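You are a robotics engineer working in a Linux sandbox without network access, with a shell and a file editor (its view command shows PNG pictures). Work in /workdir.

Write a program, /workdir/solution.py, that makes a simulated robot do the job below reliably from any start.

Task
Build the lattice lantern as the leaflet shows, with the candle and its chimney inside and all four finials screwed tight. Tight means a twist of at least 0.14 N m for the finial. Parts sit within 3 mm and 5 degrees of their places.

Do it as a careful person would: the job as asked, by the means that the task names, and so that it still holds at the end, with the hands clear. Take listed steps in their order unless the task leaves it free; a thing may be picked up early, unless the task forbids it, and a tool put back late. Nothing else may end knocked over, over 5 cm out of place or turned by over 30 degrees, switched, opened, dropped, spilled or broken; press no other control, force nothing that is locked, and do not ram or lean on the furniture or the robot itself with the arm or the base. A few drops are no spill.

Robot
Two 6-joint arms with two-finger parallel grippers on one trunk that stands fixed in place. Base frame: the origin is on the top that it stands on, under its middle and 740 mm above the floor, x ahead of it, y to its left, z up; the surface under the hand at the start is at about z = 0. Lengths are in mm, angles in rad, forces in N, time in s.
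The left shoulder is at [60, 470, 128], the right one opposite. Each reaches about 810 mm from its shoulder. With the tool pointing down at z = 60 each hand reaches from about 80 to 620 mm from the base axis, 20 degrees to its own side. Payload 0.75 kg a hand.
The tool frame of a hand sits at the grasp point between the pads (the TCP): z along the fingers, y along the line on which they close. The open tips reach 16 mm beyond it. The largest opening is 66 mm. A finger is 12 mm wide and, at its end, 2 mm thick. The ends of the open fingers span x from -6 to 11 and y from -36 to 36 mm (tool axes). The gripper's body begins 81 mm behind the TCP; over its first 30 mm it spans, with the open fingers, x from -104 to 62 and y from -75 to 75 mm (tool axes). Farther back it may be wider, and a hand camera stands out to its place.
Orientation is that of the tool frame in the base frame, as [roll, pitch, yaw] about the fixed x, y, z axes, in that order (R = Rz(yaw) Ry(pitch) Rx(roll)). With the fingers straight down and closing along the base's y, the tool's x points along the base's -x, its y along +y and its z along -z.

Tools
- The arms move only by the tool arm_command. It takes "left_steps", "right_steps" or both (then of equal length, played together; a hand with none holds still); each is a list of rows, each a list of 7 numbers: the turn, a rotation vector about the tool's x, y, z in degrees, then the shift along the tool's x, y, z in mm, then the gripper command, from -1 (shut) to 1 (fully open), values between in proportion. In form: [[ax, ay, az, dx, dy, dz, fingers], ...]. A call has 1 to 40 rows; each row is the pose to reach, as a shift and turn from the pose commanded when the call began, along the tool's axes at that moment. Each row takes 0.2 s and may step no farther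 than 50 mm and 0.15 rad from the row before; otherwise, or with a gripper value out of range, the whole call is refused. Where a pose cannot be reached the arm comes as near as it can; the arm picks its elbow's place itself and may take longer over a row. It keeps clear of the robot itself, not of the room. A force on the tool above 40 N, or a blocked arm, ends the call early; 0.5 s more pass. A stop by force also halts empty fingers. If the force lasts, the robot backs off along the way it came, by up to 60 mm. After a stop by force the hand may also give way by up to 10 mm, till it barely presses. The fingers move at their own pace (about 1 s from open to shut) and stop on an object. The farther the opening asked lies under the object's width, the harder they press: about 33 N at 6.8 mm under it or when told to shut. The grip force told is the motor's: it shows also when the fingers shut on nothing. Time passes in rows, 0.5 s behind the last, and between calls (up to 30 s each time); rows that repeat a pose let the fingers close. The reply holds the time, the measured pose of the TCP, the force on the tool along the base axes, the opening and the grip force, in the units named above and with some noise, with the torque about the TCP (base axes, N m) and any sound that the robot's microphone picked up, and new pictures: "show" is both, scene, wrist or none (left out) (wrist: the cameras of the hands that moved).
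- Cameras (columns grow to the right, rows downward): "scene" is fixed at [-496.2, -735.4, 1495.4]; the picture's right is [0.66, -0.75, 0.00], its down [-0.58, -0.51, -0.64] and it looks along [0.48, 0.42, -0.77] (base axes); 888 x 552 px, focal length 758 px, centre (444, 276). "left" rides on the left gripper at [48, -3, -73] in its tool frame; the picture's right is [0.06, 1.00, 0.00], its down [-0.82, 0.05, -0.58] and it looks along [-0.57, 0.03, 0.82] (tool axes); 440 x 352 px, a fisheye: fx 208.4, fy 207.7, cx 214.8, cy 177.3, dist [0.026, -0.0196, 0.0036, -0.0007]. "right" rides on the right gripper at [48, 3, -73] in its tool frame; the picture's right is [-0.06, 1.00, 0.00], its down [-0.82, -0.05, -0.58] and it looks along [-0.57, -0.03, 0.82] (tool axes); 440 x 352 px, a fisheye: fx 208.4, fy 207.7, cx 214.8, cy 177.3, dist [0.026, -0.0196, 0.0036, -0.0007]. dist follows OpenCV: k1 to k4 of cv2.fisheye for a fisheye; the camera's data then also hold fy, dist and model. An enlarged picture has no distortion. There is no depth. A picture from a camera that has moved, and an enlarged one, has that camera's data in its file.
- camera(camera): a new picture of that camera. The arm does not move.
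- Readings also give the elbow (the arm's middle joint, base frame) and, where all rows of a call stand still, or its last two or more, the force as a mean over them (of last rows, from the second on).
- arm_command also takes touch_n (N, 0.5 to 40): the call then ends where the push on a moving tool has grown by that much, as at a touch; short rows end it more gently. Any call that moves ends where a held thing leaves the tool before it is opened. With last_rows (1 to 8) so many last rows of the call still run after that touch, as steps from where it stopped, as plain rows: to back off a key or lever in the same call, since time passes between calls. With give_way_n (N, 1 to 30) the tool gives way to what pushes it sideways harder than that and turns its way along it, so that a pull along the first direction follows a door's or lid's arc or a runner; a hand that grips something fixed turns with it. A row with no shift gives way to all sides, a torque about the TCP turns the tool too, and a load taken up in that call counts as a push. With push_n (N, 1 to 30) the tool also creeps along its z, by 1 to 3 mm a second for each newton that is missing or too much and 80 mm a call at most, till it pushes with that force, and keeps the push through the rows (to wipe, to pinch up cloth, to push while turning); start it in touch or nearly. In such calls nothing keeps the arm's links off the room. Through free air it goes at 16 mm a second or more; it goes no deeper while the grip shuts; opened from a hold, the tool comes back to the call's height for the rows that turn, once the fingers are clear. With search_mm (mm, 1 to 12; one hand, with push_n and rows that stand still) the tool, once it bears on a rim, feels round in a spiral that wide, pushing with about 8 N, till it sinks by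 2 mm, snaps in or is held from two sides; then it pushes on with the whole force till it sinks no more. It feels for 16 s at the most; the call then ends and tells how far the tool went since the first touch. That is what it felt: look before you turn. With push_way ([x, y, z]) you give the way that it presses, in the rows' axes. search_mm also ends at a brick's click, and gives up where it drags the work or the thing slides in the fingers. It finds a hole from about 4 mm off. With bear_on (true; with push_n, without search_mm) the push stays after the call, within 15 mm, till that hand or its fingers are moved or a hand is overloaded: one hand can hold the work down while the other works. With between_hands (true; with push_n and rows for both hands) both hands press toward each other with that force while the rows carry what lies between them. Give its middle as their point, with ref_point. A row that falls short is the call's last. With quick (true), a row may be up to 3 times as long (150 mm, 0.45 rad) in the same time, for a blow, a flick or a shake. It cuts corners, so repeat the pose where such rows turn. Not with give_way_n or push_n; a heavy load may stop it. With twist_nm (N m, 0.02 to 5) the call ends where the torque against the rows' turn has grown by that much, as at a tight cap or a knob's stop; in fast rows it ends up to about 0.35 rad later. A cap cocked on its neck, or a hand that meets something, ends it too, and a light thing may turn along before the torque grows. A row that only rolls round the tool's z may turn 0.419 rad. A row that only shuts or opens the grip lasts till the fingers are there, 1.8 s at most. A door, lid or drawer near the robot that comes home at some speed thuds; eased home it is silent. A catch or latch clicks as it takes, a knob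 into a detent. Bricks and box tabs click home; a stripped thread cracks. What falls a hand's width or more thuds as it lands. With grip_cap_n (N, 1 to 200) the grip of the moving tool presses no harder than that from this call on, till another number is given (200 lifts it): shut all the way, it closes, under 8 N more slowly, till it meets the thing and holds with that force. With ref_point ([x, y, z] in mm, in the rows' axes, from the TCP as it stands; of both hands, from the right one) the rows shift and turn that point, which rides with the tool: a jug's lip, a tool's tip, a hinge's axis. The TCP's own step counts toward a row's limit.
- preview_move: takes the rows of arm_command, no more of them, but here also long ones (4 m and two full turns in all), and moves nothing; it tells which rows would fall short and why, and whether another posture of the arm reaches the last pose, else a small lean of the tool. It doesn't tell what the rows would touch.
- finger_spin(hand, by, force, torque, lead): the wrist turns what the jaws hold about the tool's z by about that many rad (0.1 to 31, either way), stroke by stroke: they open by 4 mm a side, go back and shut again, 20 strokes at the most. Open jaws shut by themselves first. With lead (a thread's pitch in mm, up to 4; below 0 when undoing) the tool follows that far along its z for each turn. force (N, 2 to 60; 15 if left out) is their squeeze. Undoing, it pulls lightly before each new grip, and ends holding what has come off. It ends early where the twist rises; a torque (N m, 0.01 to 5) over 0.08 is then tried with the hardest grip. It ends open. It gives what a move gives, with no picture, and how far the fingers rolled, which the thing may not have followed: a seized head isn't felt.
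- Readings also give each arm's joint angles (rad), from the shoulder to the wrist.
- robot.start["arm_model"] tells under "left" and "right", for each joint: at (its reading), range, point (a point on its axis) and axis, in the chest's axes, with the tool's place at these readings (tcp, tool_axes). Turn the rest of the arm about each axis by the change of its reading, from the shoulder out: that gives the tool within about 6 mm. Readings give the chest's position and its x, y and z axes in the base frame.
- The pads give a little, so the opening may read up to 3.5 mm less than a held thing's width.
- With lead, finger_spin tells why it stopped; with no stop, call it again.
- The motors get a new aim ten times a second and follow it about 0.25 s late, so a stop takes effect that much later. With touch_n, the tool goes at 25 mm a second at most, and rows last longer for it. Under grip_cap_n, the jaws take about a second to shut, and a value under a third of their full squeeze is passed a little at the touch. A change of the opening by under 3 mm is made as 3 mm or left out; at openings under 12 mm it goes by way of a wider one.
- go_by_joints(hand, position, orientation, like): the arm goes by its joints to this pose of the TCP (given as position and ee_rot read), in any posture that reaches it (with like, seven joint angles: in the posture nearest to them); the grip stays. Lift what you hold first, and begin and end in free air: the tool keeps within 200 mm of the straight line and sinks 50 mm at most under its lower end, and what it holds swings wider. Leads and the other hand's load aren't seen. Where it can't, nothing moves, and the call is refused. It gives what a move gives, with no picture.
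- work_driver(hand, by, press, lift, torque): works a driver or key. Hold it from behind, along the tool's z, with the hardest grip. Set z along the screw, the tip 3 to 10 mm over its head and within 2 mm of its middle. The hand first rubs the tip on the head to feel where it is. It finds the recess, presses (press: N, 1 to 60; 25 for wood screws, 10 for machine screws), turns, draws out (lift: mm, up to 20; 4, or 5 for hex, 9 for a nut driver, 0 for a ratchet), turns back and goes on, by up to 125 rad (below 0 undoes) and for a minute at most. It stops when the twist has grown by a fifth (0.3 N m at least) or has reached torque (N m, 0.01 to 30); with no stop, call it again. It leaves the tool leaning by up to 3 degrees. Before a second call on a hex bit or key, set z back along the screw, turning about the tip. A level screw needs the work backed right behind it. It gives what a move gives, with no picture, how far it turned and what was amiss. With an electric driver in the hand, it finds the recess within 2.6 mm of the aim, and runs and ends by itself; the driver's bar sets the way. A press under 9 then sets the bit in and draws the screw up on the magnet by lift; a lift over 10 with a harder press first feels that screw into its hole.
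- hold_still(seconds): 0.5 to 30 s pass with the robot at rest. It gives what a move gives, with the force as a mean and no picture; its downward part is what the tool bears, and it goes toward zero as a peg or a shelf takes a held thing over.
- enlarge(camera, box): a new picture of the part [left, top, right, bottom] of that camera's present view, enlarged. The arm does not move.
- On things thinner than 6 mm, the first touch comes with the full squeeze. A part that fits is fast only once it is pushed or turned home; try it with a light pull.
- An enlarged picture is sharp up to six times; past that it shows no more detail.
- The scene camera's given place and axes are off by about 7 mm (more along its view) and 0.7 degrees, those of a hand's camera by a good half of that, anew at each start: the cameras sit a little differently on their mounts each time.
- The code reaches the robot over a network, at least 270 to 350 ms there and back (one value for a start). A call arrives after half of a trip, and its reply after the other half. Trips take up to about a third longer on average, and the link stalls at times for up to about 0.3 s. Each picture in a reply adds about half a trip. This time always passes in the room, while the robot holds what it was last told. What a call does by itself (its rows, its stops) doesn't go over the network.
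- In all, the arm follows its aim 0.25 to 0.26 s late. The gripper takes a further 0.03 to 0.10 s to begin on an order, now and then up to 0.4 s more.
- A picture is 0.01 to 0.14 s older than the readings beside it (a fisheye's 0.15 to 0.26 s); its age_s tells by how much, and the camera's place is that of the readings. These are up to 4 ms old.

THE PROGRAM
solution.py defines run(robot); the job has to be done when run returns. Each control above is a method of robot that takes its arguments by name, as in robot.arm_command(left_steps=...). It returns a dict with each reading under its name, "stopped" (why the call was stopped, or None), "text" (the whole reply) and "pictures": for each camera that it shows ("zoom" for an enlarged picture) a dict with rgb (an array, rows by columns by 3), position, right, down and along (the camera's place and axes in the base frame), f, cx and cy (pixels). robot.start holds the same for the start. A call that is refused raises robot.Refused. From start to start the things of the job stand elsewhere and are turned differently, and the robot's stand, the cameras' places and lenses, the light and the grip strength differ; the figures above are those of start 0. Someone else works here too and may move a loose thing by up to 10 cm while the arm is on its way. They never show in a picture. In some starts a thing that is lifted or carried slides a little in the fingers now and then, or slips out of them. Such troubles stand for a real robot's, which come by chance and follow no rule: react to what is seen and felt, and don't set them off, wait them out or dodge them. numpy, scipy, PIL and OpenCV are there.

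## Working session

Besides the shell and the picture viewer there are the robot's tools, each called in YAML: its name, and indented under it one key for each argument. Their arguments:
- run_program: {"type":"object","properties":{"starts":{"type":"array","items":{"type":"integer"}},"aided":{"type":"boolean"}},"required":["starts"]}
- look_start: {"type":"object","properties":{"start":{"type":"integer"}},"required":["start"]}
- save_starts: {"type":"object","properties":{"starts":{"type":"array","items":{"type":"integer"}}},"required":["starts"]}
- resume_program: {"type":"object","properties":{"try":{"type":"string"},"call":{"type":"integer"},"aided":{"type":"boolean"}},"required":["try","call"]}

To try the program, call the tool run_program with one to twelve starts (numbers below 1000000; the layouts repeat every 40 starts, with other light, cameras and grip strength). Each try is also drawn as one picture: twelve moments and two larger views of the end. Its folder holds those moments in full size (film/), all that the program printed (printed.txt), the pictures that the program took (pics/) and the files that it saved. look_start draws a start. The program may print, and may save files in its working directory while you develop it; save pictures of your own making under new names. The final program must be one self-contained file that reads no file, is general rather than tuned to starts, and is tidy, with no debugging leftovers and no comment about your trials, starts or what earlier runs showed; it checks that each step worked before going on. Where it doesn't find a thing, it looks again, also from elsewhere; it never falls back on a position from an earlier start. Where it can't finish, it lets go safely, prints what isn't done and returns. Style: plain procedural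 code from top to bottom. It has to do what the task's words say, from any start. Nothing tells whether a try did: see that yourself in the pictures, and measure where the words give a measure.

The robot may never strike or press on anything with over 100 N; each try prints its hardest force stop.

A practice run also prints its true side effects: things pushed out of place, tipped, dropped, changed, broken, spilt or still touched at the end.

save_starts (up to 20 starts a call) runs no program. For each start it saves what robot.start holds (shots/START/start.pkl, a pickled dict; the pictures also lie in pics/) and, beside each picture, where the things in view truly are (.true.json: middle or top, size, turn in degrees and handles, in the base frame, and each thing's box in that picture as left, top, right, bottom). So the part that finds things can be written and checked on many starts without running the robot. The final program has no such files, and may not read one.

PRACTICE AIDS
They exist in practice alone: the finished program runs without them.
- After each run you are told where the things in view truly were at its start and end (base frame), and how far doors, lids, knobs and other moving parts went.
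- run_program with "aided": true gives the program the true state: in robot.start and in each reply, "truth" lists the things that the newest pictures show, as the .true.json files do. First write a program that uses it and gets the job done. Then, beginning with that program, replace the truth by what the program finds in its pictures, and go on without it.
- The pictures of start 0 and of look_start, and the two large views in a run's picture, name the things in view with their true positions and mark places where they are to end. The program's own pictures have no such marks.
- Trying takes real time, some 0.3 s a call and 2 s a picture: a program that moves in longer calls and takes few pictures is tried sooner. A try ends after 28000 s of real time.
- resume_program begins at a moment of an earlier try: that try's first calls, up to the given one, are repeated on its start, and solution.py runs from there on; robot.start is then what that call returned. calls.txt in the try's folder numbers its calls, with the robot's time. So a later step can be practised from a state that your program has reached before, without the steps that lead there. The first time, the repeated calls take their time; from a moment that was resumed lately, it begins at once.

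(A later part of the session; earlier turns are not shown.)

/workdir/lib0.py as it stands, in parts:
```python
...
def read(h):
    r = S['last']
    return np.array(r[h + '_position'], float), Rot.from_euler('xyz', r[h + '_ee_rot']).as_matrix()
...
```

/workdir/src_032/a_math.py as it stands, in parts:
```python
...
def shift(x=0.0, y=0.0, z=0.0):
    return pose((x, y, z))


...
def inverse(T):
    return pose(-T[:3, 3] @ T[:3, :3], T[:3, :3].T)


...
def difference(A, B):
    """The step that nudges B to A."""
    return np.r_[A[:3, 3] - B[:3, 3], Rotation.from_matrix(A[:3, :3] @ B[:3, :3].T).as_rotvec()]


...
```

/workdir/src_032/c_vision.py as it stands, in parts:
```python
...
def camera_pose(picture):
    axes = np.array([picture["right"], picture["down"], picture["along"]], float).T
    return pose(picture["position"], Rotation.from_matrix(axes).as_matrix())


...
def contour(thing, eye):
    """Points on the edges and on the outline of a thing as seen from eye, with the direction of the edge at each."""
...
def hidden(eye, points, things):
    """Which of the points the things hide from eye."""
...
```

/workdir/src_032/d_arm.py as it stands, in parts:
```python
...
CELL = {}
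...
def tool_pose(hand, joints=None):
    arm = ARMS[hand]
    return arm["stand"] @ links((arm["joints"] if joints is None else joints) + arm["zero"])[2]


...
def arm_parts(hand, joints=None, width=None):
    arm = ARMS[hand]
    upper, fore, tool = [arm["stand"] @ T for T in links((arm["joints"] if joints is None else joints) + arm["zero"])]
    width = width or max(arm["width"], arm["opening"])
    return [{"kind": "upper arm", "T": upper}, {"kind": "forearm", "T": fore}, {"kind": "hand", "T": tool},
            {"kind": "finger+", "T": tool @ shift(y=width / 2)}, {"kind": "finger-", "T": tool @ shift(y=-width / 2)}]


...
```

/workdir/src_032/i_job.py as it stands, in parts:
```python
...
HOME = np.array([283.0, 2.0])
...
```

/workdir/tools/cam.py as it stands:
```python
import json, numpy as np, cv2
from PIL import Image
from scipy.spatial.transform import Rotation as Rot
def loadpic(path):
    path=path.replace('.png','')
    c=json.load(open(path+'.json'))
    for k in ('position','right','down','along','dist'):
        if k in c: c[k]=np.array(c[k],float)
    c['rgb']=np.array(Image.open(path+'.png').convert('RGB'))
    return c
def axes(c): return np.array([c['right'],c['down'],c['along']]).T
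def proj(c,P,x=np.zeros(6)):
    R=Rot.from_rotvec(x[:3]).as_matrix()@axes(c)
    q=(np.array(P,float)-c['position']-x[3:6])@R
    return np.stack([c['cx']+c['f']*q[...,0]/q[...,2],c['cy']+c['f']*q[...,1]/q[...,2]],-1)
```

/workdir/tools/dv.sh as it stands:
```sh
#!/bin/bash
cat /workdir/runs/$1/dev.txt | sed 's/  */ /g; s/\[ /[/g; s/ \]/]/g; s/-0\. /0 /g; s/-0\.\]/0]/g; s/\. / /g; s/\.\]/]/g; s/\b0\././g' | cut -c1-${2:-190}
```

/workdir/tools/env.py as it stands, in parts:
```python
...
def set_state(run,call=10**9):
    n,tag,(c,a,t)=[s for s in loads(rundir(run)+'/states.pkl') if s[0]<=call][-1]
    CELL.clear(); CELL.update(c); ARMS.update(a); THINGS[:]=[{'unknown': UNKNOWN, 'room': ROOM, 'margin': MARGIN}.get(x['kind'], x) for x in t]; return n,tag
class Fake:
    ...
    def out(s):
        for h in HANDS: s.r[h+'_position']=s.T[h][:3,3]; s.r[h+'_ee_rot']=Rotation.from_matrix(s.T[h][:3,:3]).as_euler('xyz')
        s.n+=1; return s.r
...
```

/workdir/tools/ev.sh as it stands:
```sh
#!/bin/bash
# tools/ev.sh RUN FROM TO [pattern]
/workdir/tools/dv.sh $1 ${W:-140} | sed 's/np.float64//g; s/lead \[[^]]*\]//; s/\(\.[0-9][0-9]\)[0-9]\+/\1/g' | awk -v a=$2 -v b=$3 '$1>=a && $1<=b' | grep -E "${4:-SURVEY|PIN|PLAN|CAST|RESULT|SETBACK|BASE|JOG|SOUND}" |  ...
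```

```bash
cd /workdir && ls runs | tail -30 && ls runs/032_start82 && W=200 tools/ev.sh 032_start82 0 200 'SURVEY|PIN|PLAN|CAST|RESULT|SETBACK|BASE|JOG|SOUND|fit' | head -120; cat tools/show.py; cat tools/dev.py
```

```text
029_start72
029_start73
029_start74
029_start75
030_start100
030_start106
030_start108
030_start114
030_start115
030_start76
030_start77
030_start78
030_start79
030_start85
030_start91
030_start94
031_start14
031_start36
032_start104
032_start105
032_start109
032_start134
032_start154
032_start155
032_start80
032_start81
032_start82
032_start83
032_start88
032_start89
calls.txt
dev.txt
film
film.png
fits.pkl
jpg0.pkl
jpg1.pkl
jpg2.pkl
jpg3.pkl
moves.pkl
pics
pins.pkl
printed.txt
reads.pkl
solution.py
states.pkl
surveys.pkl
views.pkl
8 CAST base .71 -> .71 [0 0 0 0 0 0]
9 fit finger tips .79 | l9 .79 | [-1.1 .2 -2 0 0 -.1]
11 CAST base .70 -> .70 [0 -.1 0 0 0 0]
11 CAST base .70 -> .70 [0 0 0 0 0 0]
12 fit finger tips .84 | l12 .84 | [0 0 0 0 0 -.1]
14 CAST base .00 -> .69 [.2 -1.2 1.8 -.4 -.1 -.1]
14 CAST base .69 -> .69 [0 0 0 0 0 0]
16 CAST base .00 -> .74 [-.8 .1 -.5 .1 .1 -.1]
16 CAST base .74 -> .74 [0 0 0 0 0 0]
18 CAST base .00 -> .71 [-.5 0 .1 0 0 0]
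18 CAST base .71 -> .71 [0 0 0 0 0 0]
20 CAST base .00 -> .71 [.2 -.1 .1 0 0 .1]
20 CAST base .71 -> .71 [0 0 0 0 0 0]
22 CAST base .00 -> .71 [.3 0 .2 -.1 0 0]
22 CAST base .71 -> .71 [0 0 0 0 0 0]
27 CAST base .74 -> .73 [0 0 0 0 0 0]
27 CAST base .73 -> .73 [0 0 0 0 0 0]
28 fit finger tips .80 | r28 .80 | [-1.2 -.2 .5 .2 0 -.3]
30 CAST base .69 -> .69 [0 0 0 0 0 0]
31 fit finger tips .81 | r31 .81 | [0 -.1 0 -.1 0 -.1]
33 CAST base .00 -> .73 [-.1 .3 -.1 .2 -.1 .3]
33 CAST base .73 -> .73 [0 0 0 0 0 0]
35 CAST base .00 -> .75 [.5 -.1 -.1 -.1 0 0]
35 CAST base .75 -> .75 [0 0 0 0 0 0]
37 CAST base .00 -> .68 [.1 .4 .4 .2 0 0]
37 CAST base .68 -> .68 [0 0 0 0 0 0]
39 CAST base .00 -> .71 [.5 -.1 -.2 0 -.1 -.1]
39 CAST base .71 -> .71 [0 0 0 0 0 0]
41 CAST base .00 -> .73 [.1 .4 -.2 .1 0 -.1]
41 CAST base .73 -> .73 [0 0 0 0 0 0]
44 CAST base .46 -> .61 [-1.9 -3 -19.5 2.5 -1.1 -.2]
44 CAST base .61 -> .63 [-2.3 -4.8 .9 -1.7 .8 0]
83 SURVEY [50 -550 570 420]
83 fit board .34 | s45 .34 s46 .27 s47 .40 | [-1.9 0 0 0 0 0]
83 fit board .24 | s45 .23 s46 .13 s47 .66 | [-.4 -16.3 0 0 0 .8]
83 fit board .21 | s45 .12 s46 .13 s47 .17 | [-1.7 12.9 0 0 0 .5]
83 fit board .20 | s45 .26 s46 .27 s47 .22 | [17.2 0 0 0 0 .2]
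83 fit board .11 | s45 .03 s46 .12 s47 .31 | [14 -16.2 0 0 0 3.6]
83 fit board .10 | s45 .01 s46 .08 s47 .06 | [14.9 12.6 0 0 0 .7]
83 fit board .19 | s45 .26 s46 .29 s47 .27 | [20.8 -.7 0 0 0 -.7]
83 fit board .14 | s45 .09 s46 .07 s47 .09 | [21.2 -12.1 0 0 0 -2.2]
83 fit board .13 | s45 .04 s46 .02 s47 .05 | [23 6.7 0 0 0 -1.3]
83 fit leaflet .57 | s45 .00 s46 .18 s47 .00 | [9 5 0 0 0 -7]
83 PIN frame [331 -168 21] by [-2 -1 3] lean 1 sc .32 s .65
89 PIN frame [332 -168 19] by [1 0 -1] lean 0 sc .27 s .63
89 PIN hood [565 -119 27] by [2 15 1] lean 2 sc .17 s .38
94 PIN hood [570 -106 28] by [5 13 1] lean 3 sc .14 s .32
94 PIN hood [430 -376 43] by [-2 0 6] lean 14 sc .16 s .60
99 PIN hood [431 -375 40] by [1 1 -4] lean 15 sc .23 s .62
99 PIN post [375 159 75] by [2 2 0] lean 0 sc .28 s .64
99 PIN post [375 269 75] by [-2 -1 0] lean 0 sc .27 s .64
99 PIN post [376 214 74] by [-2 1 0] lean 0 sc .27 s .59
99 PIN post [375 324 74] by [2 17 0] lean 0 sc .20 s .60
99 PIN post [376 327 74] by [-13 -16 0] lean 0 sc .16 s .48
99 fit post .11 | s45 .00 s46 .00 s47 .00 | [-.1 .3 .1 -.2 -.4 1.5] [0 0 0 0 0 0]
99 fit post .14 | s45 .00 s46 .00 s47 .00 | [-.9 -.1 .3 0 -.1 -.9] [0 0 0 0 0 0]
99 fit post .06 | s45 .00 s46 .00 s47 .00 | [-.5 0 -.8 .1 -.1 -.4] [0 0 0 0 0 0]
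99 fit post .64 | s45 .00 s46 .00 s47 .00 | [0 0 0 0 0 0] [0 0 0 0 0 0]
99 fit post .59 | s45 .00 s46 .00 s47 .00 | [.1 .2 -.5 0 0 .8] [0 0 0 0 0 0]
99 fit post .64 | s45 .00 s46 .00 s47 .00 | [.1 .3 .1 -.1 .1 .3] [0 0 0 0 0 0]
99 fit post .58 | s45 .00 s46 .00 s47 .00 | [0 .1 -.5 .1 .1 -.2] [0 0 0 0 0 0]
99 fit post .10 | s45 .00 s46 .00 s47 .00 | [-1.1 1 .4 -.2 -.2 -.6] [0 0 0 0 0 0]
99 fit post .63 | s45 .00 s46 .00 s47 .00 | [-.1 -.2 0 .1 -.1 -.4] [0 0 0 0 0 0]
99 fit post .59 | s45 .00 s46 .00 s47 .00 | [0 -.1 -.6 .1 -.1 .4] [0 0 0 0 0 0]
99 fit post .64 | s45 .00 s46 .00 s47 .00 | [-.1 0 .1 0 0 -.1] [0 0 0 0 0 0]
99 fit post .58 | s45 .00 s46 .00 s47 .00 | [-.1 -.2 -.5 .1 0 -.6] [0 0 0 0 0 0]
99 fit post .13 | s45 .00 s46 .00 s47 .00 | [1.3 0 .1 -.1 .1 2.4] [0 0 0 0 0 0]
99 fit post .02 | s45 .00 s46 .00 s47 .00 | [.2 -.8 0 -.2 0 .1] [0 0 0 0 0 0]
99 fit post .13 | s45 .00 s46 .00 s47 .00 | [-1 -.3 .4 0 -.1 -1.2] [0 0 0 0 0 0]
99 fit post .06 | s45 .00 s46 .00 s47 .00 | [-.6 .1 -.4 0 -.1 -.5] [0 0 0 0 0 0]
99 fit post .63 | s45 .00 s46 .00 s47 .00 | [-.2 -.1 .5 0 0 -.8] [0 0 0 0 0 0]
99 fit post .59 | s45 .00 s46 .00 s47 .00 | [0 0 0 0 0 0] [0 0 0 0 0 0]
99 fit post .64 | s45 .00 s46 .00 s47 .00 | [-.1 .1 .5 -.1 .1 -.5] [0 0 0 0 0 0]
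99 fit post .58 | s45 .00 s46 .00 s47 .00 | [-.1 -.1 0 .1 .1 -1] [0 0 0 0 0 0]
99 fit post .14 | s45 .00 s46 .00 s47 .00 | [.8 -.7 -.9 0 .2 2.4] [0 0 0 0 0 0]
99 fit post .63 | s45 .00 s46 .00 s47 .00 | [.1 .2 .5 .3 -.3 .3] [0 0 0 0 0 0]
99 fit post .59 | s45 .00 s46 .00 s47 .00 | [.3 .4 0 .2 -.3 1.1] [0 0 0 0 0 0]
99 fit post .64 | s45 .00 s46 .00 s47 .00 | [.2 .5 .6 .2 -.2 .6] [0 0 0 0 0 0]
99 fit post .58 | s45 .00 s46 .00 s47 .00 | [.2 .2 .1 .3 -.2 .1] [0 0 0 0 0 0]
99 fit post .14 | s45 .00 s46 .00 s47 .00 | [1 -.9 -.5 0 0 2.4] [0 0 0 0 0 0]
99 fit post .02 | s45 .00 s46 .00 s47 .00 | [.2 -.2 0 -.2 0 .2] [0 0 0 0 0 0]
99 fit post .01 | s45 .00 s46 .00 s47 .00 | [0 -.4 -.5 -.1 0 0] [0 0 0 0 0 0]
99 fit post .38 | s45 .00 s46 .00 s47 .00 | [.8 .3 -1 .2 -.2 -2] [0 0 0 0 0 0]
99 fit post .32 | s45 .00 s46 .00 s47 .00 | [-.2 -.3 .4 .1 -.5 -5.6] [0 0 0 0 0 0]
99 fit post .43 | s45 .00 s46 .00 s47 .00 | [.4 .3 -.2 .1 -.1 -.5] [0 0 0 0 0 0]
99 fit post .49 | s45 .00 s46 .00 s47 .00 | [0 -.2 .2 0 0 0] [0 0 0 0 0 0]
99 fit post .23 | s45 .00 s46 .00 s47 .00 | [-.2 .3 .1 0 0 .9] [0 0 0 0 0 0]
99 fit post .01 | s45 .00 s46 .00 s47 .00 | [.2 .2 .3 .1 0 0] [0 0 0 0 0 0]
99 fit post .00 | s45 .00 s46 .00 s47 .00 | [0 0 0 0 0 .1] [0 0 0 0 0 0]
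99 PIN cup [199 -237 22] by [-1 -2 1] lean 1 sc .29 s .39
104 PIN cup [197 -239 21] by [-2 -2 0] lean 0 sc .31 s .70
104 PIN candle [349 -418 16] by [-1 -1 0] lean 87 sc .54 s .42
109 PIN candle [342 -425 16] by [-6 -7 0] lean 90 sc .59 s .42
109 fit wick .21 | r106 .33 r108 .00 s109 .00 | [-.4 0 0 0 0 0]
109 fit wick .00 | r106 .00 r108 .00 s109 .00 | [0 0 0 0 0 0]
109 PIN candle [343 -425 15] by [-2 15 -15] lean 90 sc .34 s .31
114 PIN candle [343 -425 15] by [0 1 0] lean 90 sc .54 s .42
114 fit wick .31 | r111 .50 r113 .22 s114 .00 | [-.1 0 0 0 0 0]
114 fit wick .03 | r111 .00 r113 .04 s114 .00 | [0 0 0 0 0 0]
114 PIN panel [236 159 71] by [1 1 0] lean 0 sc .25 s .50
114 PIN panel [146 -176 59] by [5 -14 0] lean 1 sc .20 s .45
114 PIN panel [236 204 70] by [1 7 -1] lean 0 sc .19 s .43
114 PIN panel [235 248 70] by [1 6 -1] lean 0 sc .18 s .44
114 PIN panel [146 -6 60] by [5 -14 1] lean 2 sc .18 s .37
114 fit panel .05 | s45 .00 s46 .00 s47 .00 | [-.4 .5 .3 -.2 0 .6] [0 0 0 0 0 0]
114 fit panel .08 | s45 .00 s46 .00 s47 .00 | [-.7 -.2 .5 -.2 -.3 1.1] [0 0 0 0 0 0]
114 fit panel .07 | s45 .00 s46 .00 s47 .00 | [0 1 -.6 0 .1 -1] [0 0 0 0 0 0]
114 fit panel .50 | s45 .00 s46 .00 s47 .00 | [0 0 0 0 0 0] [0 0 0 0 0 0]
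114 fit panel .42 | s45 .00 s46 .00 s47 .00 | [0 .3 -1 .5 -.1 0] [0 0 0 0 0 0]
114 fit panel .34 | s45 .00 s46 .00 s47 .00 | [-.1 -.1 -.5 0 -.1 -.1] [0 0 0 0 0 0]
114 fit panel .43 | s45 .00 s46 .00 s47 .00 | [.1 0 .3 -.2 .1 -.1] [0 0 0 0 0 0]
114 fit panel .17 | s45 .07 s46 .00 s47 .07 | [.5 -.3 -.2 0 .1 -.6] [-.2 .1 0 0 0 0]
114 fit panel .21 | s45 .09 s46 .00 s47 .08 | [.7 .1 .2 -.1 .1 -.2] [-.1 0 0 0 0 0]
114 fit panel .28 | s45 .13 s46 .00 s47 .12 | [.5 -.5 -.1 -.2 -.1 0] [-.1 0 -.1 0 0 0]
114 fit panel .39 | s45 .06 s46 .00 s47 .05 | [.4 0 -.8 -.1 -.1 -.1] [0 0 0 0 0 0]
114 fit panel .50 | s45 .00 s46 .00 s47 .00 | [.4 -.1 -1 0 -.3 0] [0 0 0 0 0 0]
114 fit panel .57 | s45 .00 s46 .00 s47 .00 | [.3 -.4 -.8 -.1 -.4 0] [0 0 0 0 0 0]
114 fit panel .43 | s45 .00 s46 .00 s47 .00 | [.4 -.1 -.7 .1 -.3 0] [0 0 0 0 0 0]
114 fit panel .08 | s45 .00 s46 .00 s47 .00 | [-1 -.2 .2 0 -.2 .2] [0 0 0 0 0 0]
114 fit panel .07 | s45 .00 s46 .00 s47 .00 | [.2 1 .3 -.2 .1 -1.1] [0 0 0 0 0 0]
# tools/show.py RUN call [call..]  -> overlays of the fits made at those calls
exec(open('/workdir/tools/env.py').read())
run=sys.argv[1]; F=loads(rundir(run)+'/fits.pkl'); ims=[]; L=[]
for c in sys.argv[2:]:
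    f=[f for f in F if f['call']==int(c)][-1]
    for v in f['views'][:4]:
        V=reload_view(run,v); sc=520/V['rgb'].shape[0]; im=overlay(V,f['targets'] if not os.environ.get('RAW') else [],f['things'],sc)
        w=im.shape[1]; im=im[:,max(0,w//2-260):w//2+260]; ims.append(im); L.append('%s %s'%(v['camera'],v['call']))
sheet(ims,3 if len(ims)!=4 else 2,labels=L)
import sys,glob,json,pickle,time
sys.path.insert(0,'/workdir/tools')
from cam import loadpic
def overlay(view,targets,things=(),scale=1,col=(0,255,0)):
    im=cv2.resize(np.clip(view['rgb'],0,255).astype(np.uint8),None,fx=scale,fy=scale,interpolation=cv2.INTER_CUBIC)
    eye=view['T'][:3,3]
    for t in targets:
        P,_=contour(t,eye)
        if not len(P): continue
        P=P[~hidden(eye,P,list(things)+list(targets)+view['robot'])]
        P=P[apply(inverse(view['T']),P)[:,2]>10]
        for u,v in (project(view,P)+.5)*scale-.5:
            if abs(u)<5000 and abs(v)<5000: cv2.circle(im,(int(u*16),int(v*16)),10,col,-1,cv2.LINE_AA,4)
    return im
def sheet(ims,cols,name='/tmp/m.png',labels=None):
    h=max(i.shape[0] for i in ims);w=max(i.shape[1] for i in ims)
    W=np.zeros((h*((len(ims)+cols-1)//cols),w*cols,3),np.uint8)
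    for k,i in enumerate(ims):
        W[h*(k//cols):h*(k//cols)+i.shape[0],w*(k%cols):w*(k%cols)+i.shape[1]]=i
        if labels: cv2.putText(W,str(labels[k]),(w*(k%cols)+3,h*(k//cols)+14),0,.5,(0,80,255),2)
    cv2.imwrite(name,W[...,::-1])
np.set_printoptions(suppress=True,linewidth=200,precision=2)
```

```bash
cd /workdir && cat > /tmp/sc.py <<'E'
exec(open('/workdir/tools/env.py').read())
for d in sorted(glob.glob('/workdir/runs/0[23]*')):
    r=os.path.basename(d)
    if int(r[:3])<28 or not os.path.exists(d+'/states.pkl'): continue
    try: n,tag=set_state(r,60)
    except Exception as e: print(r,e); continue
    G=camera_pose(CELL['lenses']['scene']); D=difference(inverse(G)@CELL['scene'],np.eye(4))
    L=[l for l in open(d+'/dev.txt') if 'CAST base' in l and int(l.split()[0])==n]
    B=[float(l.split()[3]) for l in open(d+'/dev.txt') if 'fit board' in l]
    print(r,n,(D*[1,1,1,57.3,57.3,57.3]).round(1),[l.split()[3] for l in L][:1],L[-1].split()[5] if L else '',max(B) if B else '')
E
python3 /tmp/sc.py
```

```text
028_start44 44 [ 2.4 -3.9  3.7  0.1 -0.8  0.2] ['0.75'] 0.75 0.42
028_start46 45 [  3.4 -11.2  -1.9  -0.2  -0.1   0.5] ['0.80'] 0.80 0.44
028_start47 44 [ 0.4 -5.7 16.6  0.   0.9  0.3] ['0.77'] 0.77 0.4
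028_start50 43 [-6.1 -5.1 -8.1 -0.6  0.8  0.3] ['0.75'] 0.75 0.48
028_start52 44 [-0.8 -6.6  5.3 -1.4 -0.3 -0.4] ['0.79'] 0.79 0.42
028_start53 44 [ 5.5 -0.5 -0.7  0.5 -0.4 -0.1] ['0.76'] 0.76 0.35
028_start55 45 [18.3 -8.3 -7.6 -0.3 -1.  -1. ] ['0.78'] 0.78 0.37
028_start56 44 [-2.6  1.9 -1.2 -0.4 -0.5  0.4] ['0.80'] 0.80 0.32
028_start57 43 [ 7.5  5.5 -0.7  0.1  0.2  0.4] ['0.79'] 0.79 0.36
028_start58 44 [-7.5  0.2 -4.3  0.4  0.2  0.5] ['0.80'] 0.80 0.43
028_start59 45 [ -6.1  -3.7 -11.1  -0.1  -0.    0.1] ['0.78'] 0.78 0.37
028_start61 44 [ 4.2  0.  -4.4 -0.2  0.4 -0.5] ['0.79'] 0.79 0.41
029_start62 44 [ 7.5 -9.   0.3 -0.2  0.1 -0.2] ['0.78'] 0.78 0.43
029_start63 44 [-7.4 -4.3 -7.8 -0.5  0.3  0.6] ['0.75'] 0.75 0.4
029_start64 44 [-6.9 -9.2 -7.9  0.   0.9  0.6] ['0.79'] 0.79 0.42
029_start66 44 [14.2 -6.8 -1.2 -0.1 -0.8 -0.1] ['0.76'] 0.76 0.43
029_start67 44 [-4.8 -7.6  9.8 -0.1 -0.6  0.6] ['0.75'] 0.75 0.47
029_start68 44 [-16.4   7.5   3.4   0.1   0.4   0.7] ['0.72'] 0.72 0.44
029_start70 44 [11.2 -4.9  5.6 -0.1 -0.6 -0.5] ['0.73'] 0.73 0.43
029_start71 43 [  1.6  -5.  -13.7  -0.5  -0.5  -0.8] ['0.77'] 0.77 0.5
029_start72 44 [ 2.9 -1.6 -1.6 -0.6 -0.2 -0.1] ['0.72'] 0.72 0.36
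029_start73 44 [-5.2 -1.4 -0.7 -0.3  0.7  0.8] ['0.79'] 0.79 0.38
029_start74 43 [-8.4  5.  -6.5 -0.4  0.1 -0. ] ['0.73'] 0.73 0.44
029_start75 44 [ 16.3   1.1 -14.9   0.1  -0.1  -0.7] ['0.70'] 0.70 0.44
030_start100 44 [-2.4 -2.3 -2.2  0.1  0.1  0.4] ['0.74'] 0.74 0.36
030_start106 44 [ 18.3 -11.1  -1.8  -0.4  -0.7  -1.1] ['0.79'] 0.79 0.41
030_start108 44 [-2.9 -2.7 -5.5 -0.8  0.8  0.5] ['0.75'] 0.75 0.42
030_start114 43 [-10.7  10.   -4.6  -0.3   0.8   1.1] ['0.78'] 0.78 0.37
030_start115 43 [ 12.  -10.4   3.2  -0.   -0.2  -0.2] ['0.75'] 0.75 0.44
030_start76 44 [0.6 4.5 9.4 0.3 0.2 0.7] ['0.74'] 0.74 0.37
030_start77 45 [15.1 -7.2  2.5 -0.5  0.4 -0.5] ['0.68'] 0.68 0.46
030_start78 44 [ 4.8 -6.6 -0.2 -0.6 -1.  -0.3] ['0.77'] 0.77 0.4
030_start79 44 [  3.9 -11.9  -1.1  -0.3  -0.6   0.4] ['0.74'] 0.74 0.38
030_start85 44 [ -2.8   2.9 -14.9   0.6  -0.4  -0.5] ['0.78'] 0.78 0.43
030_start91 44 [  2.6 -14.4  20.6  -0.3  -1.1   0. ] ['0.75'] 0.75 0.43
030_start94 43 [ 1.1  1.5  5.  -0.3 -0.   0.1] ['0.78'] 0.78 0.49
031_start14 44 [ -4.2   3.4 -15.2  -0.3  -0.4  -0.3] ['0.74'] 0.74 0.41
031_start36 44 [-9.5 -7.9 -8.8 -0.8 -0.4 -0.4] ['0.77'] 0.77 0.35
032_start104 44 [ 1.8 -4.8 -7.9 -0.  -0.1  0. ] ['0.77'] 0.77 0.4
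032_start105 44 [-4.2 -2.1  1.6  0.1 -0.4  0. ] ['0.77'] 0.77 0.42
032_start109 43 [16.5  0.2 -3.6 -0.3 -0.3  0.2] ['0.75'] 0.75 0.44
032_start134 43 [-12.6  -2.8 -11.7  -0.    0.1   0.5] ['0.75'] 0.75 0.49
032_start154 44 [-13.4   3.2   5.2  -0.1   0.3   0.3] ['0.72'] 0.72 0.46
032_start155 43 [-0.3 -8.2 11.3  0.3 -0.5 -0.6] ['0.77'] 0.77 0.45
032_start80 44 [-6.9 -7.5  6.8  0.1  0.2 -0. ] ['0.77'] 0.77 0.42
032_start81 44 [ 10.6   1.5 -17.1  -0.3  -0.6  -0.4] ['0.76'] 0.76 0.35
032_start82 44 [  1.5 -42.6  14.   -1.5   0.4   0.8] ['0.46'] 0.63 0.34
032_start83 45 [  2.5  -3.1 -12.7   0.1  -0.5  -0.1] ['0.79'] 0.79 0.33
032_start88 44 [ 3.4 -4.7  2.4  0.1 -0.3 -0.7] ['0.69'] 0.69 0.37
032_start89 44 [ 0.4 -5.3 13.2  0.2 -0.4 -0.5] ['0.75'] 0.75 0.36
```

```bash
cd /workdir && python3 tools/show.py 032_start82 44
```

```text
(no output)
```

View /tmp/m.png

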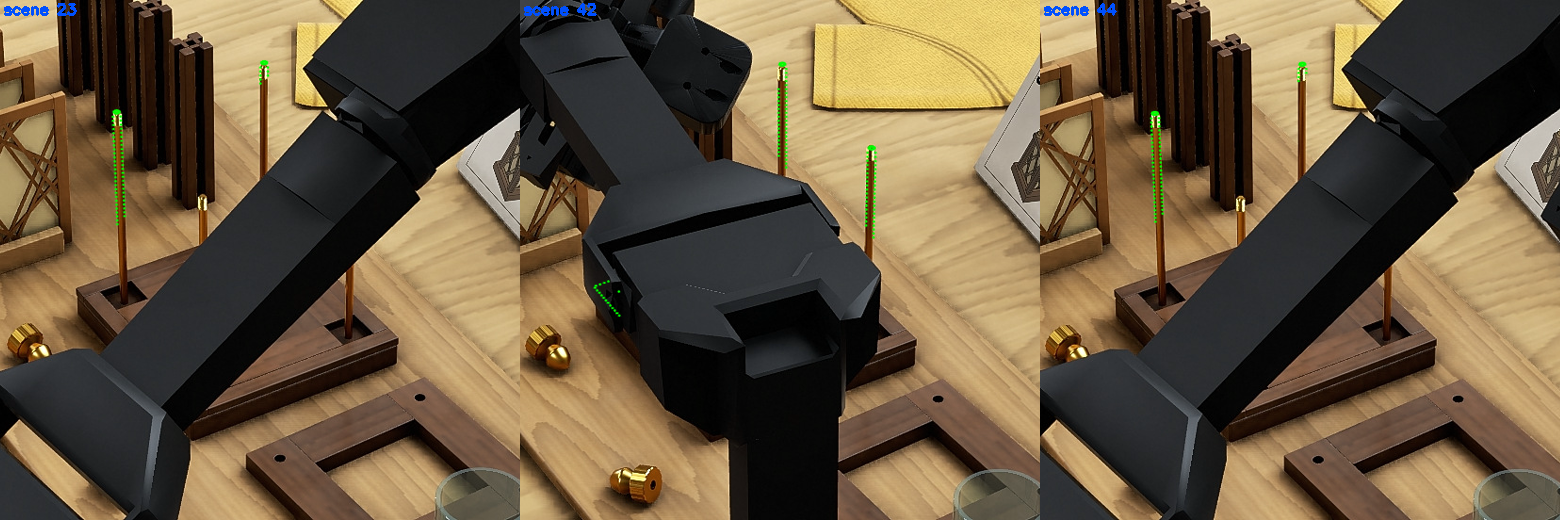

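```bash
cd /workdir && cat > /tmp/sc.py <<'E'
exec(open('/workdir/tools/env.py').read())
for d in sorted(glob.glob('/workdir/runs/0[23]*')):
    r=os.path.basename(d)
    if int(r[:3])<28 or not os.path.exists(d+'/states.pkl'): continue
    n,tag=set_state(r,60)
    eye=CELL['scene'][:3,3]; out=[]
    for B in (CELL['base'], dict(CELL['base'],T=shift(*HOME,12))):
        P=contour(B,eye)[0]
        out.append([int(100*hidden(eye,P,[dict(p,shrink=-10.) for p in arm_parts('right',np.array([j0,-0.6,1.65,0,1.5,0]))]).mean()) for j0 in (0.1,-0.2,-0.5,-0.8)])
    print(r,eye.round(),CELL['base']['T'][:2,3].round(),out)
print(tool_pose('right',np.array([0.1,-0.6,1.65,0,1.5,0]))[:3,3],tool_pose('right',np.array([-0.8,-0.6,1.65,0,1.5,0]))[:3,3])
E
python3 /tmp/sc.py
```

```text
028_start44 [-467.  774. 1401.] [375. -38.] [[0, 0, 0, 0], [0, 0, 0, 0]]
028_start46 [-251. -860. 1518.] [329.  11.] [[0, 0, 0, 0], [0, 0, 0, 0]]
028_start47 [-160.  337.  842.] [331. -40.] [[0, 0, 0, 0], [0, 0, 0, 0]]
028_start50 [-223. -766. 1010.] [376.   3.] [[9, 6, 5, 3], [5, 4, 7, 12]]
028_start52 [-328. -711. 1098.] [325.   7.] [[0, 0, 0, 0], [0, 0, 0, 0]]
028_start53 [-555.  762.  840.] [320.  14.] [[0, 0, 0, 0], [0, 0, 0, 0]]
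028_start55 [-493. -977. 1429.] [330.  14.] [[0, 0, 0, 0], [0, 0, 0, 3]]
028_start56 [-258.  498.  637.] [324.   5.] [[0, 0, 0, 0], [0, 0, 0, 0]]
028_start57 [-362.  412.  618.] [319.   9.] [[0, 0, 0, 0], [0, 0, 0, 0]]
028_start58 [-557. -755. 1361.] [380.   3.] [[0, 0, 0, 0], [0, 0, 0, 0]]
028_start59 [-451. -761.  935.] [325.  11.] [[0, 3, 23, 41], [0, 4, 24, 45]]
028_start61 [-274.  810.  968.] [325.  13.] [[0, 0, 0, 0], [0, 0, 0, 0]]
029_start62 [ -57. -697. 1201.] [325.  13.] [[0, 0, 0, 0], [0, 0, 0, 0]]
029_start63 [-308. -964. 1412.] [328.   6.] [[0, 0, 0, 0], [0, 0, 0, 0]]
029_start64 [-129. -724.  513.] [322.   9.] [[80, 36, 13, 15], [86, 42, 21, 36]]
029_start66 [-321. -937. 1424.] [323.  10.] [[0, 0, 0, 0], [0, 0, 0, 0]]
029_start67 [ 42. 408. 888.] [380.   8.] [[0, 0, 0, 0], [0, 0, 0, 0]]
029_start68 [-238. -860. 1019.] [324.   3.] [[48, 43, 41, 41], [40, 41, 41, 45]]
029_start70 [ -280. -1070.  1340.] [322.  14.] [[27, 17, 11, 10], [28, 22, 21, 19]]
029_start71 [ 165. -847.  638.] [373. -38.] [[25, 83, 100, 100], [5, 38, 89, 100]]
029_start72 [ -315. -1101.  1310.] [325.  10.] [[43, 36, 30, 29], [40, 37, 37, 36]]
029_start73 [-589. -853. 1299.] [327.   7.] [[0, 0, 0, 0], [0, 0, 0, 0]]
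029_start74 [ -452. -1066.  1311.] [373. -39.] [[46, 41, 42, 42], [11, 16, 26, 35]]
029_start75 [-321. 1164. 1223.] [374. -36.] [[0, 0, 0, 0], [0, 0, 0, 0]]
030_start100 [-347. -886.  913.] [321.  10.] [[65, 82, 87, 90], [62, 80, 87, 91]]
030_start106 [-211. -907. 1491.] [323.  13.] [[0, 0, 0, 0], [0, 0, 0, 0]]
030_start108 [ -550. -1055.  1252.] [324.   6.] [[16, 27, 36, 44], [12, 25, 36, 50]]
030_start114 [-290.  425.  719.] [372. -42.] [[0, 0, 0, 0], [0, 0, 0, 0]]
030_start115 [-246. -865. 1076.] [374. -37.] [[56, 42, 37, 36], [17, 18, 24, 30]]
030_start76 [-126.   10.  982.] [321.  10.] [[0, 0, 0, 0], [0, 0, 0, 0]]
030_start77 [-165. -831. 1017.] [329.  11.] [[41, 30, 28, 24], [36, 35, 33, 33]]
030_start78 [-158. -683. 1140.] [320.  17.] [[0, 0, 0, 0], [0, 0, 0, 0]]
030_start79 [ -161. -1261.  1165.] [323.  14.] [[86, 91, 95, 91], [89, 95, 97, 93]]
030_start85 [141. 536. 865.] [375. -38.] [[0, 0, 0, 0], [0, 0, 0, 0]]
030_start91 [ 109.   74. 1007.] [327. -46.] [[0, 0, 0, 0], [0, 0, 0, 0]]
030_start94 [-451.  772. 1346.] [371. -41.] [[0, 0, 0, 0], [0, 0, 0, 0]]
031_start14 [ -713. -1334.  1583.] [371. -41.] [[60, 55, 57, 60], [16, 27, 36, 45]]
031_start36 [-519. -757.  873.] [321.  10.] [[0, 8, 36, 58], [0, 6, 36, 59]]
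032_start104 [ -375. -1568.  1486.] [322.   8.] [[89, 90, 89, 85], [94, 90, 89, 89]]
032_start105 [-413. -712.  970.] [324.  11.] [[0, 0, 0, 12], [0, 0, 0, 19]]
032_start109 [ -506. -1164.  1217.] [379. -35.] [[89, 89, 89, 89], [53, 67, 80, 85]]
032_start134 [ -256. -1255.  1165.] [371. -41.] [[74, 79, 89, 94], [99, 97, 95, 95]]
032_start154 [-274. -818. 1035.] [372. -42.] [[38, 36, 35, 36], [5, 9, 17, 28]]
032_start155 [-454. -780. 1542.] [374. -37.] [[0, 0, 0, 0], [0, 0, 0, 0]]
032_start80 [ -416. -1025.  1334.] [381.   8.] [[15, 9, 9, 8], [8, 9, 13, 20]]
032_start81 [-149.  351.  919.] [321.  13.] [[0, 0, 0, 0], [0, 0, 0, 0]]
032_start82 [ -373. -1194.  1154.] [321.   9.] [[92, 92, 91, 90], [91, 91, 91, 91]]
032_start83 [-341. -783.  957.] [327.  10.] [[5, 15, 29, 41], [2, 14, 32, 48]]
032_start88 [-256.  602.  354.] [372.  10.] [[0, 0, 0, 0], [0, 0, 0, 0]]
032_start89 [-119. -705. 1124.] [322.  11.] [[0, 0, 0, 0], [0, 0, 0, 0]]
[ 311.23 -442.97  392.27] [ 238.53 -653.22  391.15]
```

```bash
cd /workdir && grep -n "SETBACK\|PLAN finial" runs/032_start104/dev.txt | head -30
```

```text
161:154 PLAN finial right tilt 100 w 21 drop 0 merit -11 [163.   8.  25.] lean 103 [ 385. -446.   13.]
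683:828 PLAN finial left tilt 70 w 21 drop 0 merit -12 [323. 214.  24.] lean 101 [311. 350.  16.]
699:849 PLAN finial left tilt 0 w 21 drop 0 merit -21 [312. 352.  12.] lean 0 seat
762:944 PLAN finial left tilt -70 w 21 drop 0 merit -12 [123.  77.  13.] lean 101 [116. 141.   4.]
776:965 PLAN finial left tilt 0 w 21 drop 0 merit -16 [114. 140.   0.] lean 0 seat
844:1063 SETBACK stopped in row 23 (left hand): the held thing left the tool; the commanded pose is now the measured one
851:1075 PLAN finial left tilt 0 w 21 drop 0 merit -15 [223.  59. 165.] lean 0 seat
859:1086 SETBACK stopped in row 22 (left hand): the held thing left the tool; the commanded pose is now the measured one
866:1098 PLAN finial left tilt 0 w 21 drop 0 merit -16 [217.  50. 165.] lean 0 seat
880:1118 PLAN finial right tilt 60 w 21 drop 0 merit -8 [ 385. -445.   13.] lean 102 [ 339. -214.   16.]
891:1132 SETBACK stopped in row 6 (right hand): the held thing left the tool; the commanded pose is now the measured one
895:1138 PLAN finial right tilt -70 w 21 drop 0 merit -10 [ 384. -442.   13.] lean 101 [ 365. -232.   16.]
910:1158 PLAN finial right tilt 0 w 21 drop 0 merit -16 [ 365. -231.   12.] lean 0 seat
978:1259 PLAN finial left tilt -70 w 21 drop 0 merit -54 [ 162. -229.   24.] lean 101 [ 286. -193.   16.]
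997:1285 PLAN finial right tilt 0 w 21 drop 0 merit -21 [ 281. -192.   12.] lean 0 seat
```

```bash
cd /workdir && sed -n 825,879p runs/032_start104/dev.txt | cut -c1-210; python3 tools/show.py 032_start104 1057 1077 1100 2>&1 | tail -3; sed -n 1058,1066p runs/032_start104/calls.txt | cut -c1-250
```

```text
1037  fit finial 0.42 base 0.30 | l1036 0.40 s1037 0.68 | [0.  0.1 1.6 0.  0.  0. ] [-0.  -0.1  0.   0.   0.   0. ]
1038   servo [-0.8  0.4  0.3] z 172.3
1039   servo [-0.1  0.5  0.5] z 172.1
1040   servo [ 0.5 -0.6  0.3] z 172.3
1041   servo [ 0.4  0.1 -1.4] z 174.0
1042   fingers left [ 0 33] 19.5 22.9 z 186.2
1043   twist False 0.14 1 0.05 j 2.74 base [284.    3.5] -3.2
1044   fingers left [34] 33.6 0.0 z 186.1
1047  fit finial 0.41 base 0.30 | l1046 0.38 s1047 0.67 | [-0.  -0.   0.8  0.   0.   0. ] [0. 0. 0. 0. 0. 0.]
1048   servo [-0.5  0.7 -0.9] z 173.5
1049   servo [ 0.2  0.6 -0.3] z 172.9
1050   servo [ 0.5 -0.6  1.5] z 171.1
1051   servo [ 0.8 -0.1  1.4] z 171.2
1052   fingers left [ 0 33] 19.5 23.2 z 183.1
1055   twist False 0.047 3 0.05 j 2.74 base [283.9   3.8] -3.1
1056   fingers left [34] 33.6 0.1 z 183.4
1059  fit finial 0.41 base 0.30 | l1058 0.39 s1059 0.68 | [0.2 0.  0.8 0.  0.  0. ] [-0.1 -0.   0.   0.   0.  -0. ]
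1060   fingers left [ 0 33] 19.5 22.6 z 184.3
1063 STOPPED stopped in row 23 (left hand): the held thing left the tool; the commanded pose is now the measured one
1063 SETBACK stopped in row 23 (left hand): the held thing left the tool; the commanded pose is now the measured one
1066   fingers left [29] 29.1 0.0 z 186.7
1067   move_ -> [-0.3  0.8 -0.9  0.5  0.3 -0. ] z 222.7 lead [  0   1 -18   0  11   0] Fz -7
1075 CAST base 0.13 -> 0.57 [-6.3  0.7  0.   0.   0.   1.3]
1075  fit finial 0.59 base 0.45 | l1070 0.46 r1071 0.66 s1072 0.64 | [-3.8  0.5 -1.9  0.1  0.3 -0.9] [ 0.2 -0.2  0.   0.   0.   0.1]
1075  fit finial 0.60 base 0.45 | l1070 0.46 r1071 0.67 s1072 0.64 | [ 0.   0.3 -0.7 -0.1  0.2  0. ] [-0.2 -0.   0.   0.   0.   0.1]
1075 RESULT finial False [ 0.3  0.2  0.1 -0.2  0.1  0.4] 0.60
1075 PLAN finial left tilt 0 w 21 drop 0 merit -15 [223.  59. 165.] lean 0 seat
1079  fit finial 0.56 | l1078 0.53 s1079 0.59 | [-0.1  0.4  0.1  0.3 -0.3 -0. ] [ 0.1  0.   0.  -0.   0.  -0. ]
1080   move_ -> [ 0.2  0.4 -2.   0.3  0.   0.1] z 194.2 lead [ -1 -40   6   3  -7   1] Fz 5
1081   move_ -> [-0.7 -0.3 -0.6  0.3  0.2  0. ] z 175.8 lead [ -2 -23  -3   2   0   0] Fz 5
1082   servo [-0.6 -0.7 -1.2] z 175.4
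1083   servo [ 0.3 -0.3  0.3] z 173.9
1084   fingers left [ 0 33] 20.5 23.5 z 183.8
1086 STOPPED stopped in row 22 (left hand): the held thing left the tool; the commanded pose is now the measured one
1086 SETBACK stopped in row 22 (left hand): the held thing left the tool; the commanded pose is now the measured one
1089   fingers left [29] 29.1 0.2 z 183.8
1090   move_ -> [-0.3  0.6 -2.7  0.5  0.1  0.1] z 221.6 lead [ -1  -6 -11   1   3  -4] Fz -6
1098 CAST base 0.10 -> 0.57 [ 0.4 -3.   0.   0.   0.   1.6]
1098  fit finial 0.14 base 0.41 | l1093 0.36 r1094 0.30 s1095 0.61 | [ 0.7 -0.3  0.6 -0.   0.2  0.7] [-0.1  0.2  0.   0.   0.   0. ]
1098  fit finial 0.59 base 0.41 | l1093 0.47 r1094 0.61 s1095 0.66 | [ 0.1 -0.2 -0.3  0.1  0.1  0. ] [ 0.  -0.1  0.   0.   0.   0. ]
1098 RESULT finial False [-0.1  0.4 -0.1  0.   0.3  1.3] 0.59
1098 PLAN finial left tilt 0 w 21 drop 0 merit -16 [217.  50. 165.] lean 0 seat
1102  fit finial 0.58 | l1101 0.56 s1102 0.60 | [0.2 0.4 0.1 0.  0.1 0. ] [ 0.   0.1  0.   0.  -0.  -0. ]
1103   move_ -> [ 0.7  0.1 -1.1  0.3  0.  -0.2] z 193.2 lead [  2 -40   0   2  -4   3] Fz 6
1104   move_ -> [ 0.  -1.1  0.1 -0.1  0.1  0.1] z 175.0 lead [  2 -22  -2   0  -5   2] Fz 4
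1105   servo [-0.1 -0.1 -0.7] z 174.8
1106   fingers left [ 0 33] 20.2 23.2 z 184.8
1108 STOPPED stopped in row 7 (left hand): the torque grew by the amount asked; the commanded pose is now the measured one
1110   twist True 0.047 3 0.28 j -0.17 base [271.9   0.6] 3.5
1112   fingers left [29] 28.8 0.0 z 184.8
1113   move_ -> [-0.4  1.  -5.7  1.   0.4 -0.2] z 225.5 lead [ 1  6 -9  0  6  7] Fz -8
1118  fit finial 0.52 base 0.48 | l1116 0.44 r1117 0.63 s1118 0.60 | [ 0.1 -0.2 -1.4 -0.5  0.2 -0. ] [ 0.1  0.1  0.   0.   0.  -0. ]
1118  fit finial 0.53 base 0.47 | l1116 0.45 r1117 0.64 s1118 0.60 | [-0.5 -0.8  0.1 -0.8 -0.1 -0. ] [ 0.1  0.1  0.   0.   0.  -0. ]
1118 RESULT finial True [ 0.3 -0.3  0.2 -0.4 -0.3 -4.1] 0.53
1118 CHECKPOINT seat14 cpu 304 clock 2499.8 MB 263
    f=[f for f in F if f['call']==int(c)][-1]
      ~~~~~~~~~~~~~~~~~~~~~~~~~~~~~~~~~~~^^^^
IndexError: list index out of range
1058 2346.3 s enlarge
1059 2346.8 s enlarge
1060 2349.1 s arm_command
1061 2357.9 s arm_command
1062 2366.8 s arm_command
1063 2374.9 s arm_command
1064 2376.0 s go_by_joints
1065 2377.0 s arm_command
1066 2378.8 s arm_command
```

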